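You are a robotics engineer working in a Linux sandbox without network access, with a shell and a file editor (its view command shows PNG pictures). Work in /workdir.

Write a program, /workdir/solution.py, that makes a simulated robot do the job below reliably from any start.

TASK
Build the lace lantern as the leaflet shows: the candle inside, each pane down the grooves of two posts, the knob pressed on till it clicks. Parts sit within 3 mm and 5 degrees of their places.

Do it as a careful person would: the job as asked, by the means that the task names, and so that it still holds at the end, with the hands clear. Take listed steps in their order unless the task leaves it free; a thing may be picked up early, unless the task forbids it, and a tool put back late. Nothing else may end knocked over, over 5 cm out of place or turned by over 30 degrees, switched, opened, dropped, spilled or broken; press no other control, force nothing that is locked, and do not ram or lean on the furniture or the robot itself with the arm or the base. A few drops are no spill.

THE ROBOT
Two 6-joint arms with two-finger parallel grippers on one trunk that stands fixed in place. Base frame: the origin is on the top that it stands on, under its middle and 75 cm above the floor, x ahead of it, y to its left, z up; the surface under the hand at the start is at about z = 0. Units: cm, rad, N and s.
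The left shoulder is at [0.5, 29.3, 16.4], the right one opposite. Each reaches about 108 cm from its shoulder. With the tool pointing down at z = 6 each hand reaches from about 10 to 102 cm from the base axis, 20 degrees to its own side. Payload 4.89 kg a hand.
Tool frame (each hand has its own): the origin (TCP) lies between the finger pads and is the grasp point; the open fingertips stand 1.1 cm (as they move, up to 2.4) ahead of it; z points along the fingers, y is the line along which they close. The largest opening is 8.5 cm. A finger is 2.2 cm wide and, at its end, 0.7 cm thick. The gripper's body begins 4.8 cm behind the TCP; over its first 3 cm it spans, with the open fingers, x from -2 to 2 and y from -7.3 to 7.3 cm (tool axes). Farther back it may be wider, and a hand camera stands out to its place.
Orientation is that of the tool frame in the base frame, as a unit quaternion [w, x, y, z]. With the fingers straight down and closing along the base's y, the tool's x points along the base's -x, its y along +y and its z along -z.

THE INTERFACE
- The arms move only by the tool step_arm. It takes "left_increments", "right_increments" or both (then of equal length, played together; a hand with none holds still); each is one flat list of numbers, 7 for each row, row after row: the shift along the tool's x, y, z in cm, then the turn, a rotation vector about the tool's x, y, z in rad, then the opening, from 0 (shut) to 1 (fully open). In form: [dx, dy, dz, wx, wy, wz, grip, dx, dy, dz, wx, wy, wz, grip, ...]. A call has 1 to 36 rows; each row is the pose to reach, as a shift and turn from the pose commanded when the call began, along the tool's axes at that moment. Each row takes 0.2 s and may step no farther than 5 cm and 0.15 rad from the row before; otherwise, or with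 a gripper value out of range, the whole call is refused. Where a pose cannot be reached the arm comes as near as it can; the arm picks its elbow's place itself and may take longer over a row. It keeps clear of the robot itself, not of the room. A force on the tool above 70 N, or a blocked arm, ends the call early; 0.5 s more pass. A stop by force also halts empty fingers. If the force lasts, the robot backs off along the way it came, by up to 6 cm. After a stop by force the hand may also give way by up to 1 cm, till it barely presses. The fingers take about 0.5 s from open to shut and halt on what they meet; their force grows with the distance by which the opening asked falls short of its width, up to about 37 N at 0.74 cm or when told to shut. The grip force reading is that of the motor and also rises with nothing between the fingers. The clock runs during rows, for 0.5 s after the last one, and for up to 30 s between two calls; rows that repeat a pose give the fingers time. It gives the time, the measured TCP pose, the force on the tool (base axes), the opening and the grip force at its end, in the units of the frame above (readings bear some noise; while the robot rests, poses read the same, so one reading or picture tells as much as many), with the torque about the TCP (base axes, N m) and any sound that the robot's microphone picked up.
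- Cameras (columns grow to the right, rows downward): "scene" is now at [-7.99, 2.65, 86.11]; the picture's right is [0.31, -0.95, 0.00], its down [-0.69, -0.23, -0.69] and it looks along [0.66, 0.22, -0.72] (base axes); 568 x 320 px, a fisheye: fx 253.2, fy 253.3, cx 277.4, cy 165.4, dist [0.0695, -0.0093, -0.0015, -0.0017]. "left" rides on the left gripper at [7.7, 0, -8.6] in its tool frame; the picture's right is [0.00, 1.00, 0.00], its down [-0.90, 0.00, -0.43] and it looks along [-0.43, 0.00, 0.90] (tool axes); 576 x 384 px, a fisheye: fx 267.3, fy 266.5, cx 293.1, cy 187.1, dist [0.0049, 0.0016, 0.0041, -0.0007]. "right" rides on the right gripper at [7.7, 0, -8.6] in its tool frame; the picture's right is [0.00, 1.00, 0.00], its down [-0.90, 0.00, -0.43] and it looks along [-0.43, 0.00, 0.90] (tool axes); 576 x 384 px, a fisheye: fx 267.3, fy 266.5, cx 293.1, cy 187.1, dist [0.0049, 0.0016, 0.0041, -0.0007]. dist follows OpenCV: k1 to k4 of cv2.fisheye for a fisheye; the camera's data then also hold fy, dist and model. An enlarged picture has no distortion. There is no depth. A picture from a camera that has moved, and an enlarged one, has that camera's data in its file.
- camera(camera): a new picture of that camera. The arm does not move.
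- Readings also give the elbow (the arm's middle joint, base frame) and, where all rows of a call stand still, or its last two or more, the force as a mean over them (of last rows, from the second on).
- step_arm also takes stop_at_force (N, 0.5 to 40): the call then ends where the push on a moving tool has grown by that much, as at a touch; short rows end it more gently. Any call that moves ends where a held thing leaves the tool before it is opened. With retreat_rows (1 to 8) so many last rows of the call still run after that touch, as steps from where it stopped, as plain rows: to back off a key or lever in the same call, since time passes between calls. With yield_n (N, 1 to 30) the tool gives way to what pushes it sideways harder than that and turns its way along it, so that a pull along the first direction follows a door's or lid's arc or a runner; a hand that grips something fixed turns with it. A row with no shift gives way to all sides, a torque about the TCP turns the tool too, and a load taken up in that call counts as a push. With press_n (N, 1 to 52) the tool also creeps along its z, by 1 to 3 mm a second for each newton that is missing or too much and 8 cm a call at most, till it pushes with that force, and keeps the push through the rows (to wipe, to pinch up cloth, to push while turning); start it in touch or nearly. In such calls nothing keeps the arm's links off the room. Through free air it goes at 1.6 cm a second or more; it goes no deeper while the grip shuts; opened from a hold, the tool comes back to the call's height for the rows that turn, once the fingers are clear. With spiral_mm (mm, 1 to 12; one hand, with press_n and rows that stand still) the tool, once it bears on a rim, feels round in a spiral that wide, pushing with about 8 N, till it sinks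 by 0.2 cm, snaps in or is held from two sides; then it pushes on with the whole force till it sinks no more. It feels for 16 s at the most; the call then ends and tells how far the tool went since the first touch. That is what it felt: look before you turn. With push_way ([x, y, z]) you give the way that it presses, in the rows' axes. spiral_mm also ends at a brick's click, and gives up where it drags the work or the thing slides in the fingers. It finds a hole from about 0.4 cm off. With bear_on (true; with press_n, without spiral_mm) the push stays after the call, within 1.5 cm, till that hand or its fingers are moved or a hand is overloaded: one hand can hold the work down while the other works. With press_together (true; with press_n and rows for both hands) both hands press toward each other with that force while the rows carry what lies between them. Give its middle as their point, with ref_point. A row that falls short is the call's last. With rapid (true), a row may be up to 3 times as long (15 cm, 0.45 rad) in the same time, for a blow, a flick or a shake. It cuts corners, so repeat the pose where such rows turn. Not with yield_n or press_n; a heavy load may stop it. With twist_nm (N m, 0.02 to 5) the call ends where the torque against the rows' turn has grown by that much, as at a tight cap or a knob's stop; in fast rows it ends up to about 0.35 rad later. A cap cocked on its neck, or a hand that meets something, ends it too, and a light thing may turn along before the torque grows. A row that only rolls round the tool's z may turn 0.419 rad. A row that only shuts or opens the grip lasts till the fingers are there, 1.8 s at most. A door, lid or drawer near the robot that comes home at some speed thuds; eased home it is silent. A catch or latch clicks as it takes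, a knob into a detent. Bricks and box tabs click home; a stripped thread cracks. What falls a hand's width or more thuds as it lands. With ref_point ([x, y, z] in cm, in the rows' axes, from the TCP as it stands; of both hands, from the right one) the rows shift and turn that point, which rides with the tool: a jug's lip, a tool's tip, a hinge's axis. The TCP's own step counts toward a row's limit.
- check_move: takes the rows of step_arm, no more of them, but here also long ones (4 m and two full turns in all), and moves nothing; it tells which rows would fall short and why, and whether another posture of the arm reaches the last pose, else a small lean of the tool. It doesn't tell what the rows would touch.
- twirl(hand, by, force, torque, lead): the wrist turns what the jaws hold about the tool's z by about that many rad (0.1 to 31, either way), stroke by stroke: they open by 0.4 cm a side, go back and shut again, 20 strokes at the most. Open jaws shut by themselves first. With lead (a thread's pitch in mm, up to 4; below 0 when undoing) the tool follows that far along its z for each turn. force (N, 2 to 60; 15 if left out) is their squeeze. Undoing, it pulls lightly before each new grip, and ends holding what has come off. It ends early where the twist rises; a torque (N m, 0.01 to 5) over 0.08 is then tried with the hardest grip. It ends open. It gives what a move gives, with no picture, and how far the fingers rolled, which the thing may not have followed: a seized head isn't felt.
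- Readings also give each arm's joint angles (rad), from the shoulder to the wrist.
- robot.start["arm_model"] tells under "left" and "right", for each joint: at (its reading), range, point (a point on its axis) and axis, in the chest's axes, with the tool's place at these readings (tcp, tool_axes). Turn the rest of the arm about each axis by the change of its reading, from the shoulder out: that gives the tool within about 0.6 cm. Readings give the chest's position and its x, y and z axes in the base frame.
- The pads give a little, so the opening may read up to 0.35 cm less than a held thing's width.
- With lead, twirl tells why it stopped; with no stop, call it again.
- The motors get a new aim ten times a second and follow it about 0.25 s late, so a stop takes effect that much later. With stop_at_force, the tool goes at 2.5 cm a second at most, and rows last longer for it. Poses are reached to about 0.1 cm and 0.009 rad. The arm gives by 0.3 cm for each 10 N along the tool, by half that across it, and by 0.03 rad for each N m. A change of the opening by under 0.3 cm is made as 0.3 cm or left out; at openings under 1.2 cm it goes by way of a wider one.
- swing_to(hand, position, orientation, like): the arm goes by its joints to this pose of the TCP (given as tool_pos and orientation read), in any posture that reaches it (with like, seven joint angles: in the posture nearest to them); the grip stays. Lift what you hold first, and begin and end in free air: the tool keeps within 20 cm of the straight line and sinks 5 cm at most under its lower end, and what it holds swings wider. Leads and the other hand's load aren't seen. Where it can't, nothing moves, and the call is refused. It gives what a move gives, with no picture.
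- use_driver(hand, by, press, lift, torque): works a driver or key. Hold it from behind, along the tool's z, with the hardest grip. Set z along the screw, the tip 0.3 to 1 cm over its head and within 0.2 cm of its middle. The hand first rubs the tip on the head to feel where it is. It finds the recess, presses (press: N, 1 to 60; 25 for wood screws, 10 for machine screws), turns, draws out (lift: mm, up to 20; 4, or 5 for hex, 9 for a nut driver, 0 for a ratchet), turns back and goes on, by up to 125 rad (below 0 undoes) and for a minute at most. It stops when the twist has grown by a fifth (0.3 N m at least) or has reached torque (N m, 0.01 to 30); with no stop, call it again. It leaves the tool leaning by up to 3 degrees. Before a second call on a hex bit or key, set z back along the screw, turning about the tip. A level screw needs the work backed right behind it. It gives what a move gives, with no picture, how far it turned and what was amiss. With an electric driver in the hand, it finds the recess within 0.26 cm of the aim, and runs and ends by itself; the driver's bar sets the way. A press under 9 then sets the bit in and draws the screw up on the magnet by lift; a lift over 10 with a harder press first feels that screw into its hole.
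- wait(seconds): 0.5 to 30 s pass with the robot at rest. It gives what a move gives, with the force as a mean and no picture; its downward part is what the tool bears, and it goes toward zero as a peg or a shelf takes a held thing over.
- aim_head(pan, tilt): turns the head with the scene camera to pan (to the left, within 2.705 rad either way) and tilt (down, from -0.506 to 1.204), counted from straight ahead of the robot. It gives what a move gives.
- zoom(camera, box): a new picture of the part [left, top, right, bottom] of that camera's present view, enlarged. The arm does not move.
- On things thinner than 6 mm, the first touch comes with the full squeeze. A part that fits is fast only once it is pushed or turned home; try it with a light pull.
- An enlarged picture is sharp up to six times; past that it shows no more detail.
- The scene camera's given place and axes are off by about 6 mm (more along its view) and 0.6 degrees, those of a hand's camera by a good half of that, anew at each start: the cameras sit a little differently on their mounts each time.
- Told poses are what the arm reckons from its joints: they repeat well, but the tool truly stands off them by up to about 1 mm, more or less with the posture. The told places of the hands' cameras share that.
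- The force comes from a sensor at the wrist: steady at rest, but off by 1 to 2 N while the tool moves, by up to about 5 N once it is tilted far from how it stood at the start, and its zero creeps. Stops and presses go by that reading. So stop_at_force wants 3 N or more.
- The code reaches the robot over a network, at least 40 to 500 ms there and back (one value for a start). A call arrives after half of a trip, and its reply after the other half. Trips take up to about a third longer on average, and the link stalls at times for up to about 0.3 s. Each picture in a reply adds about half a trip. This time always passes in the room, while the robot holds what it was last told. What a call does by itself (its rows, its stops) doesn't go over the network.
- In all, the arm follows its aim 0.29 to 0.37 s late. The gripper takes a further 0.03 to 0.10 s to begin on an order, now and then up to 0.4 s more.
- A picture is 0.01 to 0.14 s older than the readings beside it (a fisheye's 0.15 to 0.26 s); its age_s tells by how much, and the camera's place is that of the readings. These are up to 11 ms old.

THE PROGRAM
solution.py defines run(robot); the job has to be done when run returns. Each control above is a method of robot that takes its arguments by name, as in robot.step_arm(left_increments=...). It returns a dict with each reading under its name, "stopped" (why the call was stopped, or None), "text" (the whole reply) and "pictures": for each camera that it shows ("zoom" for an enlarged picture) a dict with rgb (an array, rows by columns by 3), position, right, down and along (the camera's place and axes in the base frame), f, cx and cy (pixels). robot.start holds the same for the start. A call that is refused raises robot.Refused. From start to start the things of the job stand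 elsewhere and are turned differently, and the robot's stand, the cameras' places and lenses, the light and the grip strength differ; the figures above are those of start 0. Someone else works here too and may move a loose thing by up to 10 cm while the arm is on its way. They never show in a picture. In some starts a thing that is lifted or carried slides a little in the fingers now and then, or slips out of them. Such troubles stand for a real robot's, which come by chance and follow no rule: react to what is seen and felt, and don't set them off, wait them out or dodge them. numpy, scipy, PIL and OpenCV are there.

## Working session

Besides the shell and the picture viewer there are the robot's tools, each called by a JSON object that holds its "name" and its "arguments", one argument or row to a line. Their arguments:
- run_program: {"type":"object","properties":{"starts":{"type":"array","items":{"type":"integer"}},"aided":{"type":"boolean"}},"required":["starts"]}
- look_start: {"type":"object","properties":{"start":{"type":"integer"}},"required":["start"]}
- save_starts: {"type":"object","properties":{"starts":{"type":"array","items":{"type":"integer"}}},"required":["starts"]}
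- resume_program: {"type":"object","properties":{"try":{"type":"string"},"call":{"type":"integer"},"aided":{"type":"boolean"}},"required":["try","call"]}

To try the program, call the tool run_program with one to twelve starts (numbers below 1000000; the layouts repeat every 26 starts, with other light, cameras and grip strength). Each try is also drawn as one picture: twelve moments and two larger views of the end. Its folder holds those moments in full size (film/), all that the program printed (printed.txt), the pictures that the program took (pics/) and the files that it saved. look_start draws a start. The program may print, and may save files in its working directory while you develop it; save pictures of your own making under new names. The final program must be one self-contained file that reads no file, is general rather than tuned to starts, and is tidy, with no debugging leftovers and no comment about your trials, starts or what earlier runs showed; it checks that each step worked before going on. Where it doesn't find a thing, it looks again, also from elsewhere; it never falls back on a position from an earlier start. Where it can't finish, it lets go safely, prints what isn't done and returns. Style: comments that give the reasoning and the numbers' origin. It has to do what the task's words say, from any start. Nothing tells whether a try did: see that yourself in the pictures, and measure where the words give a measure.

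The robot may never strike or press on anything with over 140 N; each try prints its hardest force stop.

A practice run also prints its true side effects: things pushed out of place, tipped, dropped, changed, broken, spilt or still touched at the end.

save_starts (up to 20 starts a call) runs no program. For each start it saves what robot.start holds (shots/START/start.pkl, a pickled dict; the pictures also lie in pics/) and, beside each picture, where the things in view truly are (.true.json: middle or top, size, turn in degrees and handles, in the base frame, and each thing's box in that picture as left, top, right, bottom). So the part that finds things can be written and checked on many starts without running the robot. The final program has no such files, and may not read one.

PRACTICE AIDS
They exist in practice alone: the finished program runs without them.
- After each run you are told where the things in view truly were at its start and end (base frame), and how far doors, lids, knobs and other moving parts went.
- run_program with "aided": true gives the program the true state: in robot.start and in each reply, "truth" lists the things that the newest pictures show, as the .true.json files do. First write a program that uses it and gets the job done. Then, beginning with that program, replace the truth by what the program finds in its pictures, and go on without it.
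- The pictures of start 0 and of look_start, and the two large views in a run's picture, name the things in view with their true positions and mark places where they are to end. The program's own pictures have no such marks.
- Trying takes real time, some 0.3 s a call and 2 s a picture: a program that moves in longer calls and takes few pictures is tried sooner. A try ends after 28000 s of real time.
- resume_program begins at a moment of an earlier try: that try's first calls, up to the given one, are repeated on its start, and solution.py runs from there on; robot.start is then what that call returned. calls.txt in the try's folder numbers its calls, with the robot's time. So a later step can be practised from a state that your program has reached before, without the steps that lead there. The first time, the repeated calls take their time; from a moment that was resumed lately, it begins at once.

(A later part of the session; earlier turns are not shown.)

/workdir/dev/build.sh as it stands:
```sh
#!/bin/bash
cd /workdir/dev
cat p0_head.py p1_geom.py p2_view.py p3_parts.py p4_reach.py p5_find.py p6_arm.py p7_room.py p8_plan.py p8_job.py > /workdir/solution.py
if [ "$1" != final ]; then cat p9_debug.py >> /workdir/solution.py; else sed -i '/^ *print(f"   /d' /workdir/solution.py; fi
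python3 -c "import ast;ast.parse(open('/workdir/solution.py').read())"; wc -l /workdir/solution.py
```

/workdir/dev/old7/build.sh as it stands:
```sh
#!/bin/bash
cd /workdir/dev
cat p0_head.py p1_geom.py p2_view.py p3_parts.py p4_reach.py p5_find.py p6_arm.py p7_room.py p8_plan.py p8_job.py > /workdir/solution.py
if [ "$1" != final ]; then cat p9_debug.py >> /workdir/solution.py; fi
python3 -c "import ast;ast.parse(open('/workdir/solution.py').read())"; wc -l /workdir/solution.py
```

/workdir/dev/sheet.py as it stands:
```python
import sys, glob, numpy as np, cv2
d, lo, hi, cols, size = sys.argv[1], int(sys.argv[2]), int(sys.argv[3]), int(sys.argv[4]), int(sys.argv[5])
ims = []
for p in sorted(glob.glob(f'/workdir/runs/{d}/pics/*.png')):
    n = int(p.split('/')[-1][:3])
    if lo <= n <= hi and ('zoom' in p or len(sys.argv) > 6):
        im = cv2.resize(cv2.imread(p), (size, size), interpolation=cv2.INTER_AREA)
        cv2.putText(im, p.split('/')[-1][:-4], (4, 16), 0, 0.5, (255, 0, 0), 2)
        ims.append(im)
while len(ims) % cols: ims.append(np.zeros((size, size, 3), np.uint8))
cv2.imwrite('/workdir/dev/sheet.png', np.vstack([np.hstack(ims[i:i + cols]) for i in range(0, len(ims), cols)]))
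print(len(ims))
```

{"name": "run_program", "arguments": {
  "starts": [190,191,192,193,194,195,196,197,198,199,200,201]
}}

```text
start 190: the program ran to its end; ended at 524 s after 329 calls; force stops 0; side effects: none; picture: runs/042_start190/film.png
truly, at the start (base frame, cm): lantern base middle [19.6, -19.0, 1.1], turned 117.0 degrees; candle cup middle [26.4, 21.0, 0.9], turned 163.0 degrees; flameless candle middle [12.2, 9.7, 3.2], turned 70.0 degrees; corner post middle [25.0, 3.5, 8.0], turned -77.0 degrees; lace pane middle [29.2, -31.5, 6.6], turned -89.0 degrees; corner post middle [30.8, 4.8, 8.0], turned 13.0 degrees; lace pane middle [33.7, -31.4, 6.6], turned -89.0 degrees; corner post middle [26.3, -2.4, 8.0], turned -77.0 degrees; lace pane middle [38.2, -31.3, 6.6], turned -89.0 degrees; corner post middle [32.1, -1.1, 8.0], turned -167.0 degrees; lace pane middle [42.7, -31.3, 6.6], turned -89.0 degrees; top frame middle [41.7, 6.0, 0.6], turned -79.0 degrees; lantern roof middle [42.5, -52.4, 3.5], turned -82.0 degrees; roof knob middle [27.6, -41.9, 1.6], turned -76.0 degrees; leaflet middle [62.7, -13.5, 13.3], turned -84.0 degrees; pane rack middle [35.9, -31.4, 1.5], turned -89.0 degrees
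truly, at the end (base frame, cm): lantern base middle [19.6, -19.0, 1.1], turned 117.0 degrees; candle cup middle [19.6, -19.0, 2.5], turned 97.0 degrees; flameless candle middle [19.6, -19.0, 5.6], turned 67.0 degrees; corner post middle [26.6, -21.3, 8.0], turned 117.0 degrees; lace pane middle [24.2, -16.7, 8.2], turned -63.0 degrees; corner post middle [17.3, -26.1, 8.0], turned 27.0 degrees; lace pane middle [15.0, -21.4, 8.2], turned -63.0 degrees; corner post middle [12.6, -16.8, 8.0], turned -63.0 degrees; lace pane middle [17.2, -14.4, 8.2], turned -153.0 degrees; corner post middle [21.8, -12.1, 8.0], turned -152.0 degrees; lace pane middle [22.0, -23.7, 8.2], turned -153.0 degrees; top frame middle [19.6, -19.1, 14.8], turned -63.0 degrees; lantern roof middle [19.6, -19.1, 18.1], turned -153.0 degrees; roof knob middle [19.6, -19.1, 22.2], turned -79.0 degrees; pane rack middle [35.9, -31.4, 1.5], turned -89.0 degrees; post board middle [28.6, 1.2, 1.1], turned -78.0 degrees
Trying again: the cup isn't where it was.
The lantern is built, and the knob has clicked.

start 191: the program ran to its end; ended at 522 s after 345 calls; force stops 0; side effects: none; picture: runs/042_start191/film.png
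truly, at the start (base frame, cm): lantern base middle [30.5, -11.3, 1.1], turned -79.0 degrees; candle cup middle [25.9, 33.9, 0.9], turned -158.0 degrees; flameless candle middle [7.9, 27.5, 3.2], turned -157.0 degrees; corner post middle [15.1, 9.2, 8.0], turned -81.0 degrees; lace pane middle [24.0, -37.5, 6.6], turned -57.0 degrees; corner post middle [21.0, 10.1, 8.0], turned 9.0 degrees; lace pane middle [27.8, -35.1, 6.6], turned -57.0 degrees; corner post middle [16.0, 3.3, 8.0], turned -81.0 degrees; lace pane middle [31.5, -32.6, 6.6], turned -57.0 degrees; corner post middle [21.9, 4.2, 8.0], turned -171.0 degrees; lace pane middle [35.3, -30.2, 6.6], turned -57.0 degrees; top frame middle [39.4, 21.7, 0.6], turned 31.0 degrees; lantern roof middle [43.6, -42.5, 3.5], turned 70.0 degrees; roof knob middle [19.7, -48.0, 1.6], turned -13.0 degrees; leaflet middle [53.5, -8.8, 13.3], turned -88.0 degrees; pane rack middle [29.6, -33.9, 1.5], turned -57.0 degrees
truly, at the end (base frame, cm): lantern base middle [30.5, -11.3, 1.1], turned -79.0 degrees; candle cup middle [30.6, -11.3, 2.5], turned 154.0 degrees; flameless candle middle [30.6, -11.3, 5.6], turned -146.0 degrees; corner post middle [34.6, -5.2, 8.0], turned -169.0 degrees; lace pane middle [25.5, -12.2, 8.2], turned 101.0 degrees; corner post middle [26.4, -17.4, 8.0], turned 11.0 degrees; lace pane middle [35.7, -10.3, 8.2], turned -79.0 degrees; corner post middle [24.4, -7.2, 8.0], turned -79.0 degrees; lace pane middle [31.5, -16.3, 8.2], turned 11.0 degrees; corner post middle [36.6, -15.4, 8.0], turned 101.0 degrees; lace pane middle [29.6, -6.2, 8.2], turned 11.0 degrees; top frame middle [30.6, -11.2, 14.8], turned 11.0 degrees; lantern roof middle [30.6, -11.2, 18.1], turned 101.0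 degrees; roof knob middle [30.6, -11.2, 22.2], turned 58.0 degrees; leaflet middle [53.5, -8.8, 13.3], turned -88.0 degrees; post board middle [18.5, 6.7, 1.1], turned -81.0 degrees
The lantern is built, and the knob has clicked.

start 192: the program ran to its end; ended at 545 s after 333 calls; force stops 0; side effects: none; picture: runs/042_start192/film.png
truly, at the start (base frame, cm): lantern base middle [30.5, -4.2, 1.1], turned -79.0 degrees; candle cup middle [19.0, 28.9, 0.9], turned -175.0 degrees; flameless candle middle [41.5, 34.0, 3.2], turned 111.0 degrees; corner post middle [12.2, 13.3, 8.0], turned -46.0 degrees; lace pane middle [17.1, -24.5, 6.6], turned -60.0 degrees; corner post middle [16.5, 17.5, 8.0], turned 44.0 degrees; lace pane middle [21.0, -22.3, 6.6], turned -60.0 degrees; corner post middle [16.4, 9.0, 8.0], turned -46.0 degrees; lace pane middle [24.9, -20.0, 6.6], turned -60.0 degrees; corner post middle [20.7, 13.2, 8.0], turned -136.0 degrees; lace pane middle [28.8, -17.7, 6.6], turned -60.0 degrees; top frame middle [38.2, 16.6, 0.6], turned -79.0 degrees; lantern roof middle [37.3, -42.4, 3.5], turned 120.0 degrees; roof knob middle [43.5, -22.1, 1.6], turned 140.0 degrees; leaflet middle [59.0, 4.8, 13.3], turned -84.0 degrees; pane rack middle [22.8, -21.3, 1.5], turned -60.0 degrees
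truly, at the end (base frame, cm): lantern base middle [30.5, -4.2, 1.1], turned -79.0 degrees; candle cup middle [30.5, -4.2, 2.5], turned 165.0 degrees; flameless candle middle [30.5, -4.2, 5.6], turned 63.0 degrees; corner post middle [26.4, -10.3, 8.0], turned 11.0 degrees; corner post middle [24.4, -0.1, 8.0], turned -79.0 degrees; lace pane middle [25.4, -5.2, 8.2], turned -79.0 degrees; corner post middle [34.6, 1.9, 8.0], turned -168.0 degrees; lace pane middle [35.6, -3.2, 8.2], turned -79.0 degrees; top frame middle [30.5, -4.3, 14.8], turned -79.0 degrees; lantern roof middle [30.5, -4.3, 18.1], turned -169.0 degrees; roof knob middle [30.5, -4.3, 22.2], turned -179.0 degrees; pane rack middle [23.0, -21.2, 1.5], turned -60.0 degrees; leaflet middle [59.0, 4.8, 13.3], turned -84.0 degrees; post board middle [16.6, 13.3, 1.1], turned -46.0 degrees
Trying again: the candle isn't where it was.
The lantern is built, and the knob has clicked.

start 193: the program ran to its end; ended at 608 s after 326 calls; force stops 0; side effects: none; picture: runs/042_start193/film.png
truly, at the start (base frame, cm): lantern base middle [27.0, -7.8, 1.1], turned -79.0 degrees; candle cup middle [17.9, 34.8, 0.9], turned -159.0 degrees; flameless candle middle [43.3, 29.6, 3.2], turned -10.0 degrees; corner post middle [14.8, 16.6, 8.0], turned -90.0 degrees; lace pane middle [14.8, -24.7, 6.6], turned -102.0 degrees; corner post middle [20.8, 16.6, 8.0], turned 0.0 degrees; lace pane middle [19.2, -25.7, 6.6], turned -102.0 degrees; corner post middle [14.8, 10.6, 8.0], turned -90.0 degrees; lace pane middle [23.6, -26.7, 6.6], turned -102.0 degrees; corner post middle [20.8, 10.6, 8.0], turned 180.0 degrees; lace pane middle [28.0, -27.7, 6.6], turned -102.0 degrees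; top frame middle [34.6, 13.1, 0.6], turned -79.0 degrees; lantern roof middle [38.7, -34.5, 3.5], turned -138.0 degrees; roof knob middle [25.6, -38.7, 1.6], turned 76.0 degrees; leaflet middle [57.1, -1.6, 13.3], turned -77.0 degrees; pane rack middle [21.2, -26.1, 1.5], turned -102.0 degrees
truly, at the end (base frame, cm): lantern base middle [27.0, -7.8, 1.1], turned -79.0 degrees; candle cup middle [27.0, -7.8, 2.5], turned -177.0 degrees; flameless candle middle [27.0, -7.8, 5.6], turned -29.0 degrees; corner post middle [33.1, -11.9, 8.0], turned 101.0 degrees; lace pane middle [28.0, -12.9, 8.2], turned -169.0 degrees; corner post middle [22.9, -13.9, 8.0], turned 12.0 degrees; lace pane middle [26.0, -2.6, 8.2], turned -169.0 degrees; corner post middle [20.9, -3.6, 8.0], turned -80.0 degrees; lace pane middle [21.9, -8.8, 8.2], turned -79.0 degrees; corner post middle [31.1, -1.7, 8.0], turned -169.0 degrees; lace pane middle [32.0, -6.8, 8.2], turned -79.0 degrees; top frame middle [27.1, -7.8, 14.8], turned -79.0 degrees; lantern roof middle [27.1, -7.8, 18.1], turned -79.0 degrees; roof knob middle [27.1, -7.8, 22.2], turned 87.0 degrees; leaflet middle [57.1, -1.6, 13.3], turned -77.0 degrees; pane rack middle [21.0, -26.1, 1.5], turned -102.0 degrees
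The lantern is built, and the knob has clicked.

start 194: the program ran to its end; ended at 583 s after 335 calls; force stops 0; side effects: none; picture: runs/042_start194/film.png
truly, at the start (base frame, cm): lantern base middle [13.7, -10.7, 1.1], turned 41.0 degrees; candle cup middle [29.9, 30.0, 0.9], turned -146.0 degrees; flameless candle middle [7.1, 24.0, 3.2], turned -151.0 degrees; corner post middle [17.3, 10.4, 8.0], turned -68.0 degrees; lace pane middle [30.7, -28.7, 6.6], turned -42.0 degrees; corner post middle [22.9, 12.7, 8.0], turned 22.0 degrees; lace pane middle [33.7, -25.4, 6.6], turned -42.0 degrees; corner post middle [19.6, 4.9, 8.0], turned -68.0 degrees; lace pane middle [36.7, -22.0, 6.6], turned -42.0 degrees; corner post middle [25.1, 7.1, 8.0], turned -158.0 degrees; lace pane middle [39.7, -18.7, 6.6], turned -42.0 degrees; top frame middle [38.5, 2.0, 0.6], turned -77.0 degrees; lantern roof middle [41.4, -43.9, 3.5], turned -80.0 degrees; roof knob middle [49.6, -32.4, 1.6], turned -95.0 degrees; leaflet middle [60.3, -4.8, 13.3], turned -78.0 degrees; pane rack middle [35.2, -23.7, 1.5], turned -42.0 degrees
truly, at the end (base frame, cm): lantern base middle [13.7, -10.7, 1.1], turned 41.0 degrees; candle cup middle [13.6, -10.7, 2.5], turned 136.0 degrees; flameless candle middle [13.7, -10.7, 5.6], turned -137.0 degrees; corner post middle [6.3, -10.3, 8.0], turned -48.0 degrees; lace pane middle [9.8, -14.2, 8.2], turned -49.0 degrees; corner post middle [13.2, -18.1, 8.0], turned 41.0 degrees; lace pane middle [17.6, -7.3, 8.2], turned -49.0 degrees; corner post middle [21.0, -11.2, 8.0], turned 131.0 degrees; lace pane middle [10.2, -6.9, 8.2], turned -139.0 degrees; corner post middle [14.1, -3.4, 8.0], turned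 -139.0 degrees; lace pane middle [17.1, -14.7, 8.2], turned -139.0 degrees; top frame middle [13.7, -10.8, 14.8], turned -139.0 degrees; lantern roof middle [13.7, -10.9, 18.1], turned -139.0 degrees; roof knob middle [13.7, -10.9, 22.2], turned -113.0 degrees; post board middle [21.2, 8.8, 1.1], turned -68.0 degrees
Trying again: the candle isn't where it was.
The lantern is built, and the knob has clicked.

start 195: the program ran to its end; ended at 474 s after 331 calls; force stops 0; side effects: none; picture: runs/042_start195/film.png
truly, at the start (base frame, cm): lantern base middle [30.5, 2.8, 1.1], turned -79.0 degrees; candle cup middle [18.3, 32.6, 0.9], turned -80.0 degrees; flameless candle middle [49.4, 42.6, 3.2], turned 179.0 degrees; corner post middle [13.6, 18.9, 8.0], turned -98.0 degrees; lace pane middle [29.8, -24.8, 6.6], turned -48.0 degrees; corner post middle [19.5, 18.1, 8.0], turned -8.0 degrees; lace pane middle [33.1, -21.8, 6.6], turned -48.0 degrees; corner post middle [12.7, 13.0, 8.0], turned -98.0 degrees; lace pane middle [36.5, -18.8, 6.6], turned -48.0 degrees; corner post middle [18.7, 12.1, 8.0], turned 172.0 degrees; lace pane middle [39.8, -15.7, 6.6], turned -48.0 degrees; top frame middle [38.2, 23.7, 0.6], turned -79.0 degrees; lantern roof middle [23.2, -38.4, 3.5], turned -178.0 degrees; roof knob middle [35.4, -32.1, 1.6], turned -103.0 degrees; leaflet middle [58.1, 5.2, 13.3], turned -81.0 degrees; pane rack middle [34.8, -20.3, 1.5], turned -48.0 degrees
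truly, at the end (base frame, cm): lantern base middle [30.5, 2.8, 1.1], turned -79.0 degrees; candle cup middle [30.5, 2.9, 2.5], turned -99.0 degrees; flameless candle middle [30.5, 2.8, 5.6], turned 129.0 degrees; corner post middle [36.6, -1.3, 8.0], turned 101.0 degrees; lace pane middle [35.6, 3.8, 8.2], turned -79.0 degrees; corner post middle [26.4, -3.3, 8.0], turned 11.0 degrees; lace pane middle [31.5, -2.3, 8.2], turned 11.0 degrees; corner post middle [24.4, 6.9, 8.0], turned -79.0 degrees; lace pane middle [29.5, 7.9, 8.2], turned 11.0 degrees; corner post middle [34.6, 8.9, 8.0], turned -169.0 degrees; lace pane middle [25.4, 1.8, 8.2], turned -79.0 degrees; top frame middle [30.6, 2.8, 14.8], turned -79.0 degrees; lantern roof middle [30.7, 2.7, 18.1], turned -169.0 degrees; roof knob middle [30.7, 2.7, 22.2], turned -93.0 degrees; leaflet middle [58.1, 5.2, 13.3], turned -81.0 degrees; post board middle [16.1, 15.6, 1.1], turned -99.0 degrees
The lantern is built, and the knob has clicked.

start 196: the program ran to its end; ended at 572 s after 319 calls; force stops 0; side effects: none; picture: runs/042_start196/film.png
truly, at the start (base frame, cm): lantern base middle [30.5, -11.3, 1.1], turned -79.0 degrees; candle cup middle [34.1, 30.9, 0.9], turned 179.0 degrees; flameless candle middle [9.2, 15.6, 3.2], turned 80.0 degrees; corner post middle [14.8, 8.4, 8.0], turned -83.0 degrees; lace pane middle [32.9, -26.6, 6.6], turned -95.0 degrees; corner post middle [20.8, 9.2, 8.0], turned 7.0 degrees; lace pane middle [37.4, -26.9, 6.6], turned -95.0 degrees; corner post middle [15.6, 2.5, 8.0], turned -83.0 degrees; lace pane middle [41.9, -27.3, 6.6], turned -95.0 degrees; corner post middle [21.5, 3.3, 8.0], turned -173.0 degrees; lace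 pane middle [46.4, -27.6, 6.6], turned -95.0 degrees; top frame middle [38.2, 9.6, 0.6], turned -79.0 degrees; lantern roof middle [44.6, -47.1, 3.5], turned -134.0 degrees; roof knob middle [25.5, -35.4, 1.6], turned -151.0 degrees; leaflet middle [59.7, -1.7, 13.3], turned -73.0 degrees; pane rack middle [39.7, -27.1, 1.5], turned -95.0 degrees
truly, at the end (base frame, cm): lantern base middle [30.5, -11.3, 1.1], turned -79.0 degrees; candle cup middle [30.5, -11.3, 2.5], turned 160.0 degrees; corner post middle [24.4, -7.2, 8.0], turned -79.0 degrees; lace pane middle [31.5, -16.4, 8.2], turned 11.0 degrees; corner post middle [26.4, -17.4, 8.0], turned 11.0 degrees; lace pane middle [29.5, -6.1, 8.2], turned 11.0 degrees; lace pane middle [35.6, -10.2, 8.2], turned -79.0 degrees; corner post middle [34.6, -5.2, 8.0], turned -169.0 degrees; lace pane middle [25.4, -12.3, 8.2], turned -79.0 degrees; top frame middle [30.5, -11.3, 14.8], turned -79.0 degrees; lantern roof middle [30.6, -11.3, 18.1], turned -79.0 degrees; roof knob middle [30.6, -11.3, 22.2], turned -109.0 degrees; leaflet middle [42.6, 90.9, 13.3], turned -79.0 degrees; leaflet middle [59.7, -1.7, 13.3], turned -73.0 degrees; pane rack middle [39.8, -27.1, 1.5], turned -95.0 degrees; post board middle [18.2, 5.9, 1.1], turned -82.0 degrees
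The lantern is built, and the knob has clicked.

start 197: the program ran to its end; ended at 121 s after 82 calls; force stops 0; side effects: none; picture: runs/042_start197/film.png
truly, at the start (base frame, cm): lantern base middle [16.1, -13.9, 1.1], turned -41.0 degrees; candle cup middle [14.5, 2.7, 0.9], turned -80.0 degrees; flameless candle middle [38.3, 38.5, 3.2], turned -74.0 degrees; corner post middle [17.5, 16.6, 8.0], turned -63.0 degrees; lace pane middle [30.6, -26.6, 6.6], turned -84.0 degrees; corner post middle [22.9, 19.4, 8.0], turned 27.0 degrees; lace pane middle [35.0, -26.2, 6.6], turned -84.0 degrees; corner post middle [20.3, 11.3, 8.0], turned -63.0 degrees; lace pane middle [39.5, -25.7, 6.6], turned -84.0 degrees; corner post middle [25.6, 14.0, 8.0], turned -153.0 degrees; lace pane middle [44.0, -25.3, 6.6], turned -84.0 degrees; top frame middle [38.2, 16.6, 0.6], turned -79.0 degrees; lantern roof middle [59.9, -40.3, 3.5], turned -47.0 degrees; roof knob middle [16.6, -38.3, 1.6], turned 9.0 degrees; leaflet middle [60.2, -0.8, 13.3], turned -81.0 degrees; pane rack middle [37.3, -26.0, 1.5], turned -84.0 degrees
truly, at the end (base frame, cm): lantern base middle [16.1, -13.9, 1.1], turned -41.0 degrees; candle cup middle [14.5, 2.7, 0.9], turned -80.0 degrees; flameless candle middle [38.3, 38.5, 3.2], turned -74.0 degrees; corner post middle [17.5, 16.6, 8.0], turned -63.0 degrees; lace pane middle [30.6, -26.6, 6.6], turned -84.0 degrees; corner post middle [22.9, 19.4, 8.0], turned 27.0 degrees; lace pane middle [35.0, -26.2, 6.6], turned -84.0 degrees; corner post middle [20.3, 11.3, 8.0], turned -63.0 degrees; lace pane middle [39.5, -25.7, 6.6], turned -84.0 degrees; corner post middle [25.6, 14.0, 8.0], turned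 -153.0 degrees; lace pane middle [44.0, -25.3, 6.6], turned -84.0 degrees; top frame middle [38.2, 16.6, 0.6], turned -79.0 degrees; lantern roof middle [59.9, -40.3, 3.5], turned -47.0 degrees; roof knob middle [16.6, -38.3, 1.6], turned 9.0 degrees; post board middle [21.6, 15.3, 1.1], turned -63.0 degrees
Trying again: no arm can bring the cup to the lantern.
Trying again: no arm can bring the cup to the lantern.
Trying again: no arm can bring the cup to the lantern.
Trying again: no arm can bring the cup to the lantern.
Trying again: no arm can bring the cup to the lantern.
Trying again: no arm can bring the cup to the lantern.
Trying again: no arm can bring the cup to the lantern.
Trying again: no arm can bring the cup to the lantern.
Stopped: no arm can bring the cup to the lantern.
Not built in: cup, candle, post, pane, frame, roof, knob.

start 198: the program ran to its end; ended at 589 s after 330 calls; force stops 0; side effects: none; picture: runs/042_start198/film.png
truly, at the start (base frame, cm): lantern base middle [30.5, -4.2, 1.1], turned -79.0 degrees; candle cup middle [23.7, 37.4, 0.9], turned 127.0 degrees; flameless candle middle [9.3, 6.1, 3.2], turned -159.0 degrees; corner post middle [18.7, 18.6, 8.0], turned -88.0 degrees; lace pane middle [28.9, -27.2, 6.6], turned -44.0 degrees; corner post middle [24.6, 18.8, 8.0], turned 2.0 degrees; lace pane middle [32.0, -24.0, 6.6], turned -44.0 degrees; corner post middle [18.9, 12.6, 8.0], turned -88.0 degrees; lace pane middle [35.2, -20.8, 6.6], turned -44.0 degrees; corner post middle [24.9, 12.8, 8.0], turned -178.0 degrees; lace pane middle [38.3, -17.6, 6.6], turned -44.0 degrees; top frame middle [38.2, 16.6, 0.6], turned -79.0 degrees; lantern roof middle [46.3, -33.5, 3.5], turned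 -128.0 degrees; roof knob middle [15.5, -11.8, 1.6], turned 140.0 degrees; leaflet middle [57.8, 6.0, 13.3], turned -88.0 degrees; post board middle [21.8, 15.7, 1.1], turned -88.0 degrees
truly, at the end (base frame, cm): lantern base middle [30.5, -4.2, 1.1], turned -79.0 degrees; candle cup middle [30.5, -4.2, 2.5], turned 109.0 degrees; lace pane middle [25.4, -5.2, 8.2], turned -79.0 degrees; corner post middle [26.4, -10.3, 8.0], turned 12.0 degrees; lace pane middle [35.6, -3.2, 8.2], turned -79.0 degrees; corner post middle [24.4, -0.1, 8.0], turned -79.0 degrees; lace pane middle [31.5, -9.3, 8.2], turned 11.0 degrees; corner post middle [34.6, 1.9, 8.0], turned -170.0 degrees; lace pane middle [29.5, 0.9, 8.2], turned 11.0 degrees; top frame middle [30.6, -4.2, 14.8], turned -79.0 degrees; lantern roof middle [30.6, -4.2, 18.1], turned -79.0 degrees; roof knob middle [30.6, -4.2, 22.2], turned 121.0 degrees; wooden rod middle [23.2, 94.2, 2.8], turned -169.0 degrees; rod rest middle [22.8, 95.6, 1.5], turned -79.0 degrees; ribbon dispenser middle [11.8, 92.0, 2.9], turned -79.0 degrees; teal spool middle [16.2, 114.2, 1.1], turned -79.0 degrees
The lantern is built, and the knob has clicked.

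start 199: the program ran to its end; ended at 636 s after 361 calls; force stops 0; side effects: none; picture: runs/042_start199/film.png
truly, at the start (base frame, cm): lantern base middle [30.5, -11.3, 1.1], turned -79.0 degrees; candle cup middle [32.9, 32.1, 0.9], turned 149.0 degrees; flameless candle middle [26.4, 18.5, 3.2], turned 35.0 degrees; corner post middle [17.1, 11.5, 8.0], turned -106.0 degrees; lace pane middle [34.8, -32.0, 6.6], turned -75.0 degrees; corner post middle [22.9, 9.8, 8.0], turned -16.0 degrees; lace pane middle [39.2, -30.8, 6.6], turned -75.0 degrees; corner post middle [15.4, 5.7, 8.0], turned -106.0 degrees; lace pane middle [43.5, -29.7, 6.6], turned -75.0 degrees; corner post middle [21.2, 4.1, 8.0], turned 164.0 degrees; lace pane middle [47.9, -28.5, 6.6], turned -75.0 degrees; top frame middle [38.2, 9.6, 0.6], turned -79.0 degrees; lantern roof middle [44.9, -52.1, 3.5], turned 132.0 degrees; roof knob middle [23.3, -39.2, 1.6], turned 22.0 degrees; leaflet middle [59.6, -1.1, 13.3], turned -73.0 degrees; pane rack middle [41.3, -30.2, 1.5], turned -75.0 degrees
truly, at the end (base frame, cm): lantern base middle [30.5, -11.3, 1.1], turned -79.0 degrees; candle cup middle [30.6, -11.3, 2.5], turned 112.0 degrees; flameless candle middle [30.7, -11.3, 5.6], turned 16.0 degrees; corner post middle [26.4, -17.4, 8.0], turned 11.0 degrees; corner post middle [24.4, -7.2, 8.0], turned -79.0 degrees; lace pane middle [35.7, -10.3, 8.2], turned -79.0 degrees; corner post middle [34.7, -5.2, 8.0], turned -169.0 degrees; lace pane middle [29.6, -6.1, 8.2], turned 11.0 degrees; corner post middle [36.6, -15.4, 8.0], turned 101.0 degrees; lace pane middle [25.5, -12.2, 8.2], turned -79.0 degrees; top frame middle [30.6, -11.3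, 14.8], turned -79.0 degrees; lantern roof middle [30.6, -11.3, 18.1], turned -169.0 degrees; roof knob middle [30.6, -11.3, 22.2], turned 63.0 degrees; leaflet middle [59.6, -1.1, 13.3], turned -73.0 degrees; post board middle [19.2, 7.8, 1.1], turned -106.0 degrees; pane rack middle [41.4, -30.2, 1.5], turned -75.0 degrees
Trying again: the cup left the fingers.
Trying again: no arm can bring the cup to the lantern.
The lantern is built, and the knob has clicked.

start 200: the program ran to its end; ended at 609 s after 349 calls; force stops 0; side effects: none; picture: runs/042_start200/film.png
truly, at the start (base frame, cm): lantern base middle [17.8, -10.5, 1.1], turned 25.0 degrees; candle cup middle [16.5, 27.7, 0.9], turned 19.0 degrees; flameless candle middle [2.8, 15.7, 3.2], turned -152.0 degrees; corner post middle [18.9, 16.5, 8.0], turned -66.0 degrees; lace pane middle [31.7, -22.3, 6.6], turned -62.0 degrees; corner post middle [24.4, 18.9, 8.0], turned 24.0 degrees; lace pane middle [35.6, -20.2, 6.6], turned -62.0 degrees; corner post middle [21.3, 11.0, 8.0], turned -66.0 degrees; lace pane middle [39.6, -18.1, 6.6], turned -62.0 degrees; corner post middle [26.8, 13.4, 8.0], turned -156.0 degrees; lace pane middle [43.6, -15.9, 6.6], turned -62.0 degrees; top frame middle [38.2, 16.6, 0.6], turned -79.0 degrees; lantern roof middle [53.8, -33.1, 3.5], turned 126.0 degrees; roof knob middle [21.9, -37.6, 1.6], turned 128.0 degrees; leaflet middle [61.0, 2.2, 13.3], turned -77.0 degrees; pane rack middle [37.6, -19.1, 1.5], turned -62.0 degrees
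truly, at the end (base frame, cm): lantern base middle [17.8, -10.5, 1.1], turned 25.0 degrees; candle cup middle [17.7, -10.5, 2.5], turned 45.0 degrees; flameless candle middle [17.6, -10.5, 5.6], turned -157.0 degrees; corner post middle [10.9, -7.9, 8.0], turned -66.0 degrees; lace pane middle [13.1, -12.6, 8.2], turned -65.0 degrees; corner post middle [15.3, -17.4, 8.0], turned 25.0 degrees; lace pane middle [22.5, -8.2, 8.2], turned -65.0 degrees; corner post middle [24.7, -13.0, 8.0], turned 115.0 degrees; lace pane middle [19.9, -15.2, 8.2], turned -155.0 degrees; corner post middle [20.3, -3.5, 8.0], turned -155.0 degrees; lace pane middle [15.7, -5.7, 8.2], turned -155.0 degrees; top frame middle [17.8, -10.4, 14.8], turned -155.0 degrees; lantern roof middle [17.8, -10.4, 18.1], turned -155.0 degrees; roof knob middle [17.8, -10.4, 22.2], turned -177.0 degrees
The lantern is built, and the knob has clicked.

start 201: the program ran to its end; ended at 604 s after 335 calls; force stops 0; side effects: none; picture: runs/042_start201/film.png
truly, at the start (base frame, cm): lantern base middle [23.0, -4.8, 1.1], turned -50.0 degrees; candle cup middle [-0.3, 25.4, 0.9], turned 115.0 degrees; flameless candle middle [12.2, 29.6, 3.2], turned 118.0 degrees; corner post middle [10.7, 9.9, 8.0], turned -48.0 degrees; lace pane middle [20.3, -31.0, 6.6], turned -49.0 degrees; corner post middle [15.1, 13.9, 8.0], turned 42.0 degrees; lace pane middle [23.7, -28.0, 6.6], turned -49.0 degrees; corner post middle [14.7, 5.4, 8.0], turned -48.0 degrees; lace pane middle [27.1, -25.1, 6.6], turned -49.0 degrees; corner post middle [19.2, 9.4, 8.0], turned -138.0 degrees; lace pane middle [30.5, -22.1, 6.6], turned -49.0 degrees; top frame middle [28.9, 24.8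, 0.6], turned 122.0 degrees; lantern roof middle [43.7, -31.4, 3.5], turned 24.0 degrees; roof knob middle [7.3, -4.9, 1.6], turned 47.0 degrees; leaflet middle [54.2, 1.8, 13.3], turned -79.0 degrees; pane rack middle [25.4, -26.5, 1.5], turned -49.0 degrees
truly, at the end (base frame, cm): lantern base middle [23.0, -4.8, 1.1], turned -50.0 degrees; candle cup middle [23.0, -4.9, 2.5], turned 66.0 degrees; flameless candle middle [23.1, -4.9, 5.6], turned 128.0 degrees; corner post middle [30.3, -5.5, 8.0], turned 130.0 degrees; lace pane middle [26.4, -8.8, 8.2], turned 40.0 degrees; corner post middle [22.4, -12.2, 8.0], turned 40.0 degrees; lace pane middle [19.6, -0.8, 8.2], turned 40.0 degrees; corner post middle [15.7, -4.2, 8.0], turned -49.0 degrees; lace pane middle [19.0, -8.2, 8.2], turned -50.0 degrees; corner post middle [23.7, 2.5, 8.0], turned -141.0 degrees; lace pane middle [27.0, -1.5, 8.2], turned -50.0 degrees; top frame middle [23.0, -4.9, 14.8], turned 40.0 degrees; lantern roof middle [22.9, -4.9, 18.1], turned 40.0 degrees; roof knob middle [22.9, -4.9, 22.2], turned 57.0 degrees; pane rack middle [25.5, -26.5, 1.5], turned -49.0 degrees; post board middle [14.9, 9.6, 1.1], turned -48.0 degrees
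The lantern is built, and the knob has clicked.
```

View /workdir/runs/042_start197/film.png

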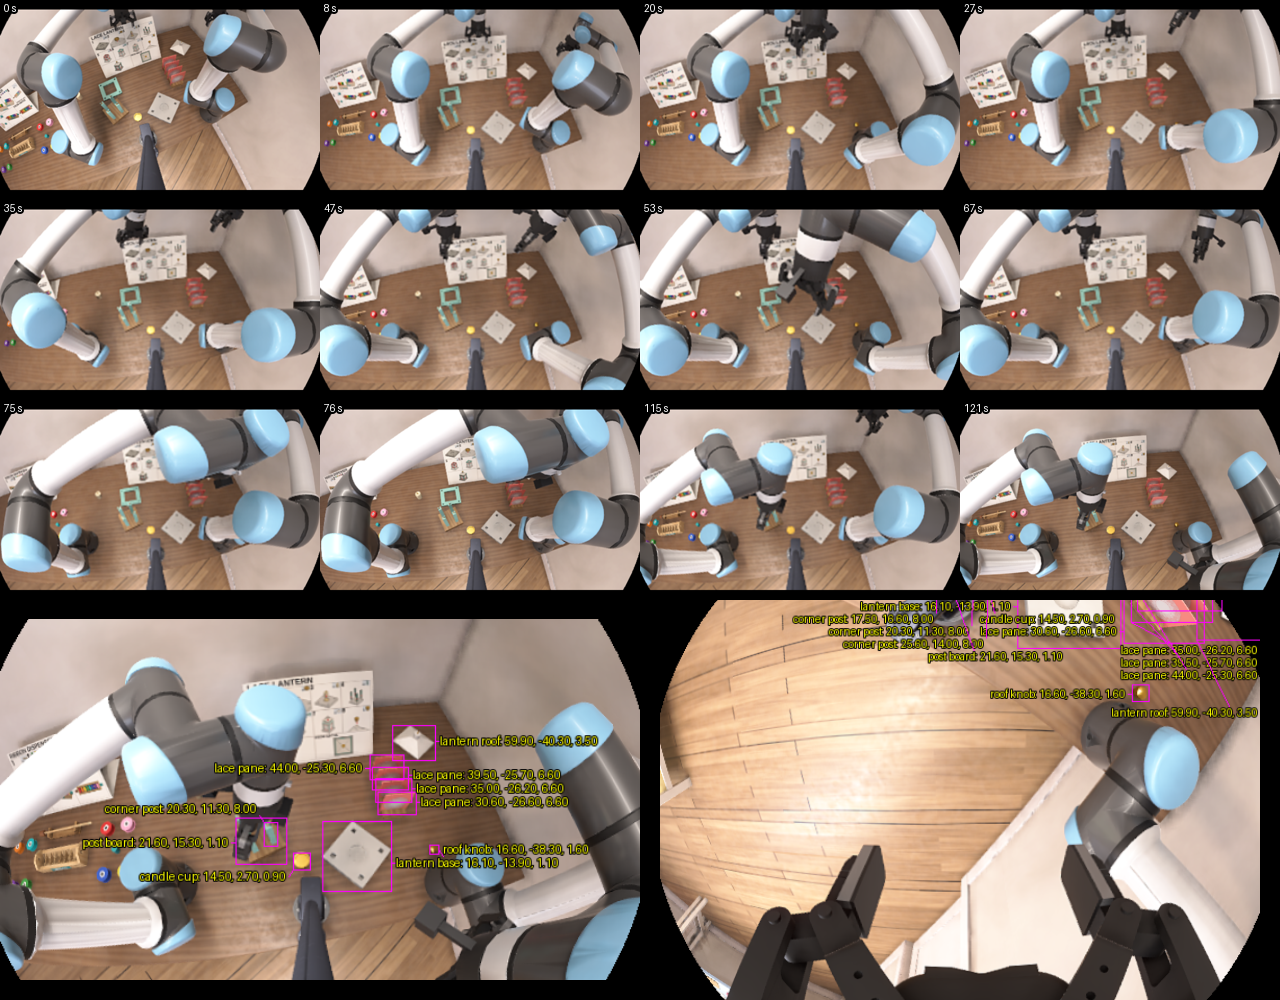

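```bash
cd /workdir; cat runs/042_start197/calls.txt | tr '\n' ';'; echo; ls runs/*start171 -d runs/*start145 runs/*start119; cat dev/rp.py; cat dev/t_plan.py; cat dev/p9_debug.py; ls dev
```

```text
1 0.1 s zoom;2 0.4 s zoom;3 0.7 s zoom;4 0.9 s zoom;5 1.2 s zoom;6 1.4 s zoom;7 2.8 s aim_head;8 3.0 s camera;9 3.4 s zoom;10 4.0 s zoom;11 4.3 s zoom;12 4.6 s zoom;13 5.0 s zoom;14 7.2 s zoom;15 8.0 s zoom;16 8.3 s zoom;17 8.6 s zoom;18 8.9 s zoom;19 9.4 s check_move;20 13.7 s step_arm;21 13.8 s camera;22 14.1 s zoom;23 14.5 s zoom;24 14.8 s zoom;25 15.1 s zoom;26 18.6 s zoom;27 19.7 s zoom;28 20.3 s zoom;29 20.7 s zoom;30 21.3 s check_move;31 26.6 s step_arm;32 26.7 s check_move;33 28.1 s step_arm;34 28.3 s camera;35 28.8 s camera;36 29.5 s check_move;37 34.8 s step_arm;38 34.9 s camera;39 35.4 s zoom;40 35.9 s check_move;41 38.6 s step_arm;42 38.7 s camera;43 39.2 s camera;44 39.9 s check_move;45 43.2 s step_arm;46 43.3 s camera;47 44.1 s check_move;48 46.9 s step_arm;49 47.0 s camera;50 47.6 s camera;51 48.3 s check_move;52 51.9 s step_arm;53 52.1 s camera;54 52.8 s check_move;55 57.0 s step_arm;56 57.1 s camera;57 57.6 s zoom;58 57.9 s camera;59 58.6 s check_move;60 61.7 s step_arm;61 61.8 s camera;62 62.5 s check_move;63 67.0 s step_arm;64 67.1 s camera;65 67.6 s camera;66 68.3 s check_move;67 70.5 s step_arm;68 70.7 s camera;69 71.4 s check_move;70 74.9 s step_arm;71 75.0 s camera;72 75.5 s camera;73 76.2 s check_move;74 79.6 s step_arm;75 79.7 s camera;76 80.2 s zoom;77 80.7 s check_move;78 83.7 s step_arm;79 83.9 s camera;80 84.3 s zoom;81 114.5 s check_move;82 120.8 s step_arm;
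runs/036_start119
runs/038_start145
runs/040_start171
exec(open('/workdir/dev/st.py').read())
import glob,re
def pics(run): return sorted(glob.glob(f'/workdir/runs/{run}/pics/*.png'),key=lambda f:int(f.split('/')[-1].split('_')[0]))[3:]
def replay(J,run,p,name,width=None):
    arm=[a for a in J.room.arms if a.name==name][0]; pic=loadpic(pics(run)[p-1])
    arm.T=View(pic).told@inverse(arm.camera.in_tool); q=arm.linkage.joints(arm.T)
    if q is not None: arm.q=q[0]
    if width: arm.width=width
    return arm,arm.camera.dress(pic)
def draw(view,group,others):
    im=view.rgb[:,:,::-1].copy()
    for m,p in zip(matches_of(group,view,3,screens_of(others)),group):
        for u,w in zip(m.pixels,m.misfit(p.T,1.5)[1]): cv2.circle(im,(int(u[0]*8),int(u[1]*8)),10,(0,255,0) if w>0.3 else (255,0,0),-1,cv2.LINE_AA,3)
    return im
def fmt(T): return f"[{T[0,3]:.2f} {T[1,3]:.2f} {T[2,3]:.2f} yaw {np.degrees(yaw_of(T)):.1f} tilt {np.degrees(tilt_of(T)):.1f}]"
def pane_looks(run):
    """(state call, arm, picture of the rack look, picture of the close look)"""
    out=[];st=None
    for l in open(f'/workdir/runs/{run}/log.txt'):
        m=re.search(r' c(\d+) STATE',l)
        if m: st=int(m[1]); first=None
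        m=re.search(r'fetch pane (\w+)',l)
        if m: name=m[1]
        m=re.search(r'anding#\d+ p(\d+) pane rack',l)
        if m and st: first=int(m[1])
        m=re.search(r'stored#\d+ p(\d+) panex1 fit ([\d.]+).*-> \[(\S+) (\S+)',l)
        if m and st and first: out.append((st,name,first,int(m[1]),float(m[2]),np.array([float(m[3]),float(m[4])])))
    return out
exec(open('/workdir/dev/lib.py').read())
import sys
class Fake:
    def __init__(s,n): s.start=start(n)
def setup(s):
    J=Job(Fake(s)); R=J.room; R.pieces=true_pieces(things(s)); R.missing=[]
    if not R.all(CANDLE): R.pieces.append(Piece(CANDLE,level(12,28,0)))
    v=R.head.wide; free=uncovered(v,R.pieces)
    R.wood+=sample((2*v.colour('wood')-1).astype(np.float32)*free,v.project(TABLE))*(TABLE[...,0]>0); R.corner=table_corner(R.wood)
    return J,R
if __name__=='__main__':
  for s in (list(map(int,sys.argv[1:])) or range(26)):
    t=time.time(); J,R=setup(s); b=R.all(BASE)[0]
    P=J.planner
    P.builders=[a for a in R.arms if np.linalg.norm((b.T[:3,3]-a.linkage.root)[:2])>32.3]
    plans,awk=P.rehearse()
    out=f'{s} '+''.join(a.name[0] for a in P.builders)+' '+' '.join(p.step.kind.name[:2]+p.arm.name[0].upper()+(f'{np.pi-tilt_of(p.grasp.T):.2f}' if tilt_of(p.grasp.T)<3.1 else '') for p in plans)
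    for pc in awk:
        p=P.relay(pc,R.arms)
        out+=f' | {pc.kind.name} {pc.T[:2,3]} -> '+(f'{p.arm.name} {p.seat.place[:2,3]} lean {np.pi-tilt_of(p.grasp.T):.2f}' if p else 'NONE')
        if p: p.piece.T=p.seat.pose()
    print(out,f'{time.time()-t:.0f}s',flush=True)


# ---- DEBUG
import time as _time, traceback as _tb, pickle as _pk
np.set_printoptions(precision=2, suppress=True, linewidth=170)
_S = {"n": 0, "clock": 0, "t0": _time.time(), "calls": 0, "pics": 0}
def _fmt(T): return f"[{T[0,3]:.2f} {T[1,3]:.2f} {T[2,3]:.2f} yaw {np.degrees(yaw_of(T)):.1f} tilt {np.degrees(min(tilt_of(T),np.pi-tilt_of(T))):.1f}]"
_print = print
def _log(*a):
    with open("log.txt", "a") as f: _print(f"{_S['clock']:6.1f} c{_S['calls']}", *a, file=f)
def print(*a):
    _log(*a)
    if not str(a[0]).startswith(" "): _print(*a)
_S["depth"] = 0
def _spy_fit(name):
    inner = globals()[name]
    def outer(pieces, view, *a, **k):
        group = pieces if isinstance(pieces, list) else [pieces]
        before, mid = group[0].T, group[0].middle(); _S["depth"] += 1
        try: fit = inner(pieces, view, *a, **k)
        finally: _S["depth"] -= 1
        if _S["depth"]: return fit
        if name == "locate" and a[1][0] == 0.1: _S.setdefault("faces", []).append(round(float(fit), 2))
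        if name == "locate" and a[1][0] == 0.1:
            if len(_S["faces"]) == 4: _log("  faces", _S.pop("faces"))
            return fit
        others = a[{"locate": 2, "follow_up": 2, "locate_standing": 1, "locate_stored": 0, "locate_held": 1}[name]]
        _S["n"] += 1; frame = a[0] if name in ("locate", "follow_up", "locate_held") else before
        d = (group[0].middle() - mid) @ frame[:3, :3]; t = turn_of(group[0].T @ inverse(before)) @ frame[:3, :3]
        col = coloured(group, view, [p for p in others if p not in group]) if group[0].kind.colour and view.table is not None else 0
        _log(f"  {name[-6:]}#{_S['n']} p{_S['pics']} {group[0].kind.name}x{len(group)} fit {fit:.2f} col {col:.2f} d {d} {(1000*t).round()} -> {_fmt(group[0].T)}")
        im = view.rgb[:, :, ::-1].copy()
        for m, p in zip(matches_of(group, view, 3, screens_of(others)), group):
            for u, w in zip(m.pixels, m.misfit(p.T, 1.5)[1]):
                cv2.circle(im, (int(u[0] * 8), int(u[1] * 8)), 10, (0, 255, 0) if w > 0.3 else (0, 0, 255), -1, cv2.LINE_AA, 3)
        cv2.imwrite(f"L{_S['n']:03d}.jpg", im)
        return fit
    globals()[name] = outer
for _n in ("locate", "follow_up", "locate_standing", "locate_stored", "locate_held"): _spy_fit(_n)
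def _wrap(cls, name, show):
    inner = getattr(cls, name)
    def outer(self, *a, **k):
        _log(name, show(self, *a, **k))
        return inner(self, *a, **k)
    setattr(cls, name, outer)
_wrap(Job, "fetch", lambda s, p, r: f"{p.step.kind.name} {p.arm.name} {_fmt(p.piece.T @ p.grasp.T)}")
_wrap(Job, "deliver", lambda s, p: f"{p.step.kind.name} {p.arm.name} to {p.seat.holder and p.seat.holder.kind.name} width {p.arm.width} {_fmt(p.seat.pose() @ p.grasp.T)}")
_wrap(Room, "scan", lambda s, c: f"{c.name} missing {[g[0].kind.name for g in s.missing]}")
_cal = Camera.calibrate
def _c(self):
    _cal(self); _log("mount", self.name, self.mount[:3, 3], 1000 * turn_of(self.mount))
Camera.calibrate = _c
class _Spy:
    def __init__(self, robot): self._r = robot; self.start = robot.start; self.Refused = robot.Refused
    def __getattr__(self, name):
        f = getattr(self._r, name)
        def g(**k):
            r = f(**k); _S["calls"] += 1; _S["clock"] = r.get("clock", _S["clock"]); _S["pics"] += len(r.get("pictures") or {})
            if r.get("stopped") and "as much as was asked" not in r["stopped"]: _log("  STOP", r["stopped"])
            if name == "check_move" and "fall short" in r["text"]: _log("  CHECK", r["text"][:300])
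            extra = {a: b for a, b in r.items() if a == "heard" or "out of reach" in a}
            if extra: _log("  EXTRA", extra)
            return r
        return g
class _P(_pk.Pickler):
    def persistent_id(self, o):
        if isinstance(o, _Spy): return ("robot",)
        if isinstance(o, Kind): return ("kind", o.name)
        if isinstance(o, Step): return ("step", o.kind.name)
        if isinstance(o, type) and globals().get(o.__name__) is o and o.__module__ == Job.__module__: return ("cls", o.__name__)
        if isinstance(o, np.ndarray) and o.ndim == 3 and o.shape[2] == 3 and o.size > 1e5: return ("img",)
class _U(_pk.Unpickler):
    def persistent_load(self, p):
        if p[0] == "kind": return next(k for k in globals().values() if isinstance(k, Kind) and k.name == p[1])
        if p[0] == "step": return next(k for k in STEPS if k.kind.name == p[1])
        return self.robot if p[0] == "robot" else None if p[0] == "img" else globals()[p[1]]
_build_on = Job.build_on
def _pl(self):
    with open(f"state_{_S['calls']}.pkl", "wb") as f: _P(f).dump(self)
    _log(f"STATE {self.next_step() and self.next_step().kind.name}")
    return _build_on(self)
Job.build_on = _pl
_run = run
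def run(robot):
    try:
        if robot.start["clock"] > 0:
            name, call = open("/workdir/dev/resume.txt").read().split()
            u = _U(open(f"/workdir/runs/{name}/state_{call}.pkl", "rb")); u.robot = _Spy(robot); _S["calls"] = int(call)
            job = u.load()
            for a in job.room.arms: a.linkage = Linkage(a.linkage.side, a.linkage.root); a.regripped = getattr(a, "regripped", False)
            Room.survey = Job.prepare = lambda self: None
            Job.__init__ = lambda self, robot: self.__dict__.update(job.__dict__)
        _run(_Spy(robot))
    except Exception: print(_tb.format_exc())
    print("END real", round(_time.time() - _S["t0"]), "cpu", round(_time.process_time()), "pics", _S["pics"])
# ---- forced drops (practice only)
import os as _os
if _os.path.exists("/workdir/dev/drop.txt"):
    _kinds = open("/workdir/dev/drop.txt").read().split()
    _deliver = Job.deliver; _done = set()
    def _dropping(self, plan):
        name, arm, room = plan.piece.kind.name, plan.arm, self.room
        if name in _kinds and name not in _done and plan.seat.holder:
            _done.add(name); rng = np.random.default_rng(int(abs(arm.T[0, 3] * 1000))); u = rng.random()
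            room.make_way(arm.partner, plan.path)
            if u < 0.5:
                legs = room.route(arm, arm.linkage.joints(self.outlook(plan))[0], True)
                rows = np.vstack(legs); k = int(len(rows) * rng.uniform(0.1, 0.9)) + 1; arm.follow([rows[:k + 1]]); T = arm.linkage.chain(rows[min(k + 2, len(rows) - 1)])[0][0]
            else:
                room.travel(arm, self.outlook(plan)); T = self.over(plan, plan.seat.hover + rng.uniform(0, 2), rng.normal(0, 0.5, 2)); arm.go(T)
            _log(f"DROP {name} u {u:.2f} at {_fmt(plan.piece.T)}")
            arm.load = None; arm.opening = plan.step.opening; arm.play(arm.line(T, 2) + [T] * 3); arm.grip(0.0); plan.piece.astray = True
            raise Trouble(f"the {name} was dropped")
        return _deliver(self, plan)
    Job.deliver = _dropping
_seek = Room.seek
class _PV(_P):
    def persistent_id(self, o):
        if isinstance(o, np.ndarray) and o.dtype == np.uint8: return None
        return _P.persistent_id(self, o)
def _sk(self, piece, camera):
    global locate_tumbled, unexplained
    inner, last, un, every, lost = locate_tumbled, [], unexplained, [], piece.T
    def spy(p, views, *a): last[:] = views; return inner(p, views, *a)
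    def spy2(view, *a): every.append(copy.copy(view)); return un(view, *a)
    locate_tumbled, unexplained = spy, spy2
    try: c = _seek(self, piece, camera); _log(f"SOUGHT {piece.kind.name} {_fmt(piece.T)} true tilt {np.degrees(tilt_of(piece.T)):.0f} middle {piece.middle()} looks {len(every)}"); return c
    finally:
        locate_tumbled, unexplained = inner, un
        with open(f"seek_{_S['calls']}.pkl", "wb") as f: _PV(f).dump((self, piece, lost, every))
        for view in last:
            _S["n"] += 1; im = view.rgb[:, :, ::-1].copy(); (m,) = matches_of([piece], view, 3, screens_of(self.others([piece])))
            for u, w in zip(m.pixels, m.misfit(piece.T, 1.5)[1]): cv2.circle(im, (int(u[0] * 8), int(u[1] * 8)), 10, (0, 255, 0) if w > 0.3 else (0, 0, 255), -1, cv2.LINE_AA, 3)
            cv2.imwrite(f"L{_S['n']:03d}.jpg", im); _log(f"  sought#{_S['n']}")
Room.seek = _sk
L.sh
base.py
build.sh
cal0.pkl
col1.py
corners.pkl
e1.py
e2.py
e3.py
e4.py
e5.py
e6.py
e7.py
ed.py
fing_fit.pkl
inside.png
inside.py
last_build.py
lib.py
meas1.py
meas2.py
meas3.py
meas4.py
meas5.py
meas6.py
mont.py
old1
old2
old3
old4
old5
old6
old7
p0_head.py
p1_geom.py
p2_view.py
p3_parts.py
p4_reach.py
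p5_find.py
p6_arm.py
p7_room.py
p8_job.py
p8_plan.py
p9_debug.py
panes.pkl
rp.py
s1.png
s2.png
sheet.png
sheet.py
slides.py
st.py
t_25.py
t_b3.py
t_body.py
t_body2.py
t_col.py
t_f0.py
t_f1.py
t_f2.py
t_fr.py
t_hp.py
t_k.py
t_kin.py
t_lf.py
t_lf2.py
t_lf3.py
t_lf4.py
t_off.py
t_pane0.py
t_pane1.py
t_pane2.py
t_plan.py
t_pn.py
t_rp.py
t_seed.py
t_self.py
t_sk.py
t_tmp.py
t_tmp2.py
t_way.py
t_x.py
tp1.txt
tp2.txt
truth.py
unused.py
util.py
x_fing.py
x_jam.py
x_plug.py
x_r.py
```

```bash
cd /workdir; python3 dev/sheet.py 042_start197 0 200 7 260; cd dev; cp ../solution.py final_042.py; ./build.sh
```

```text
28
2672 /workdir/solution.py
```

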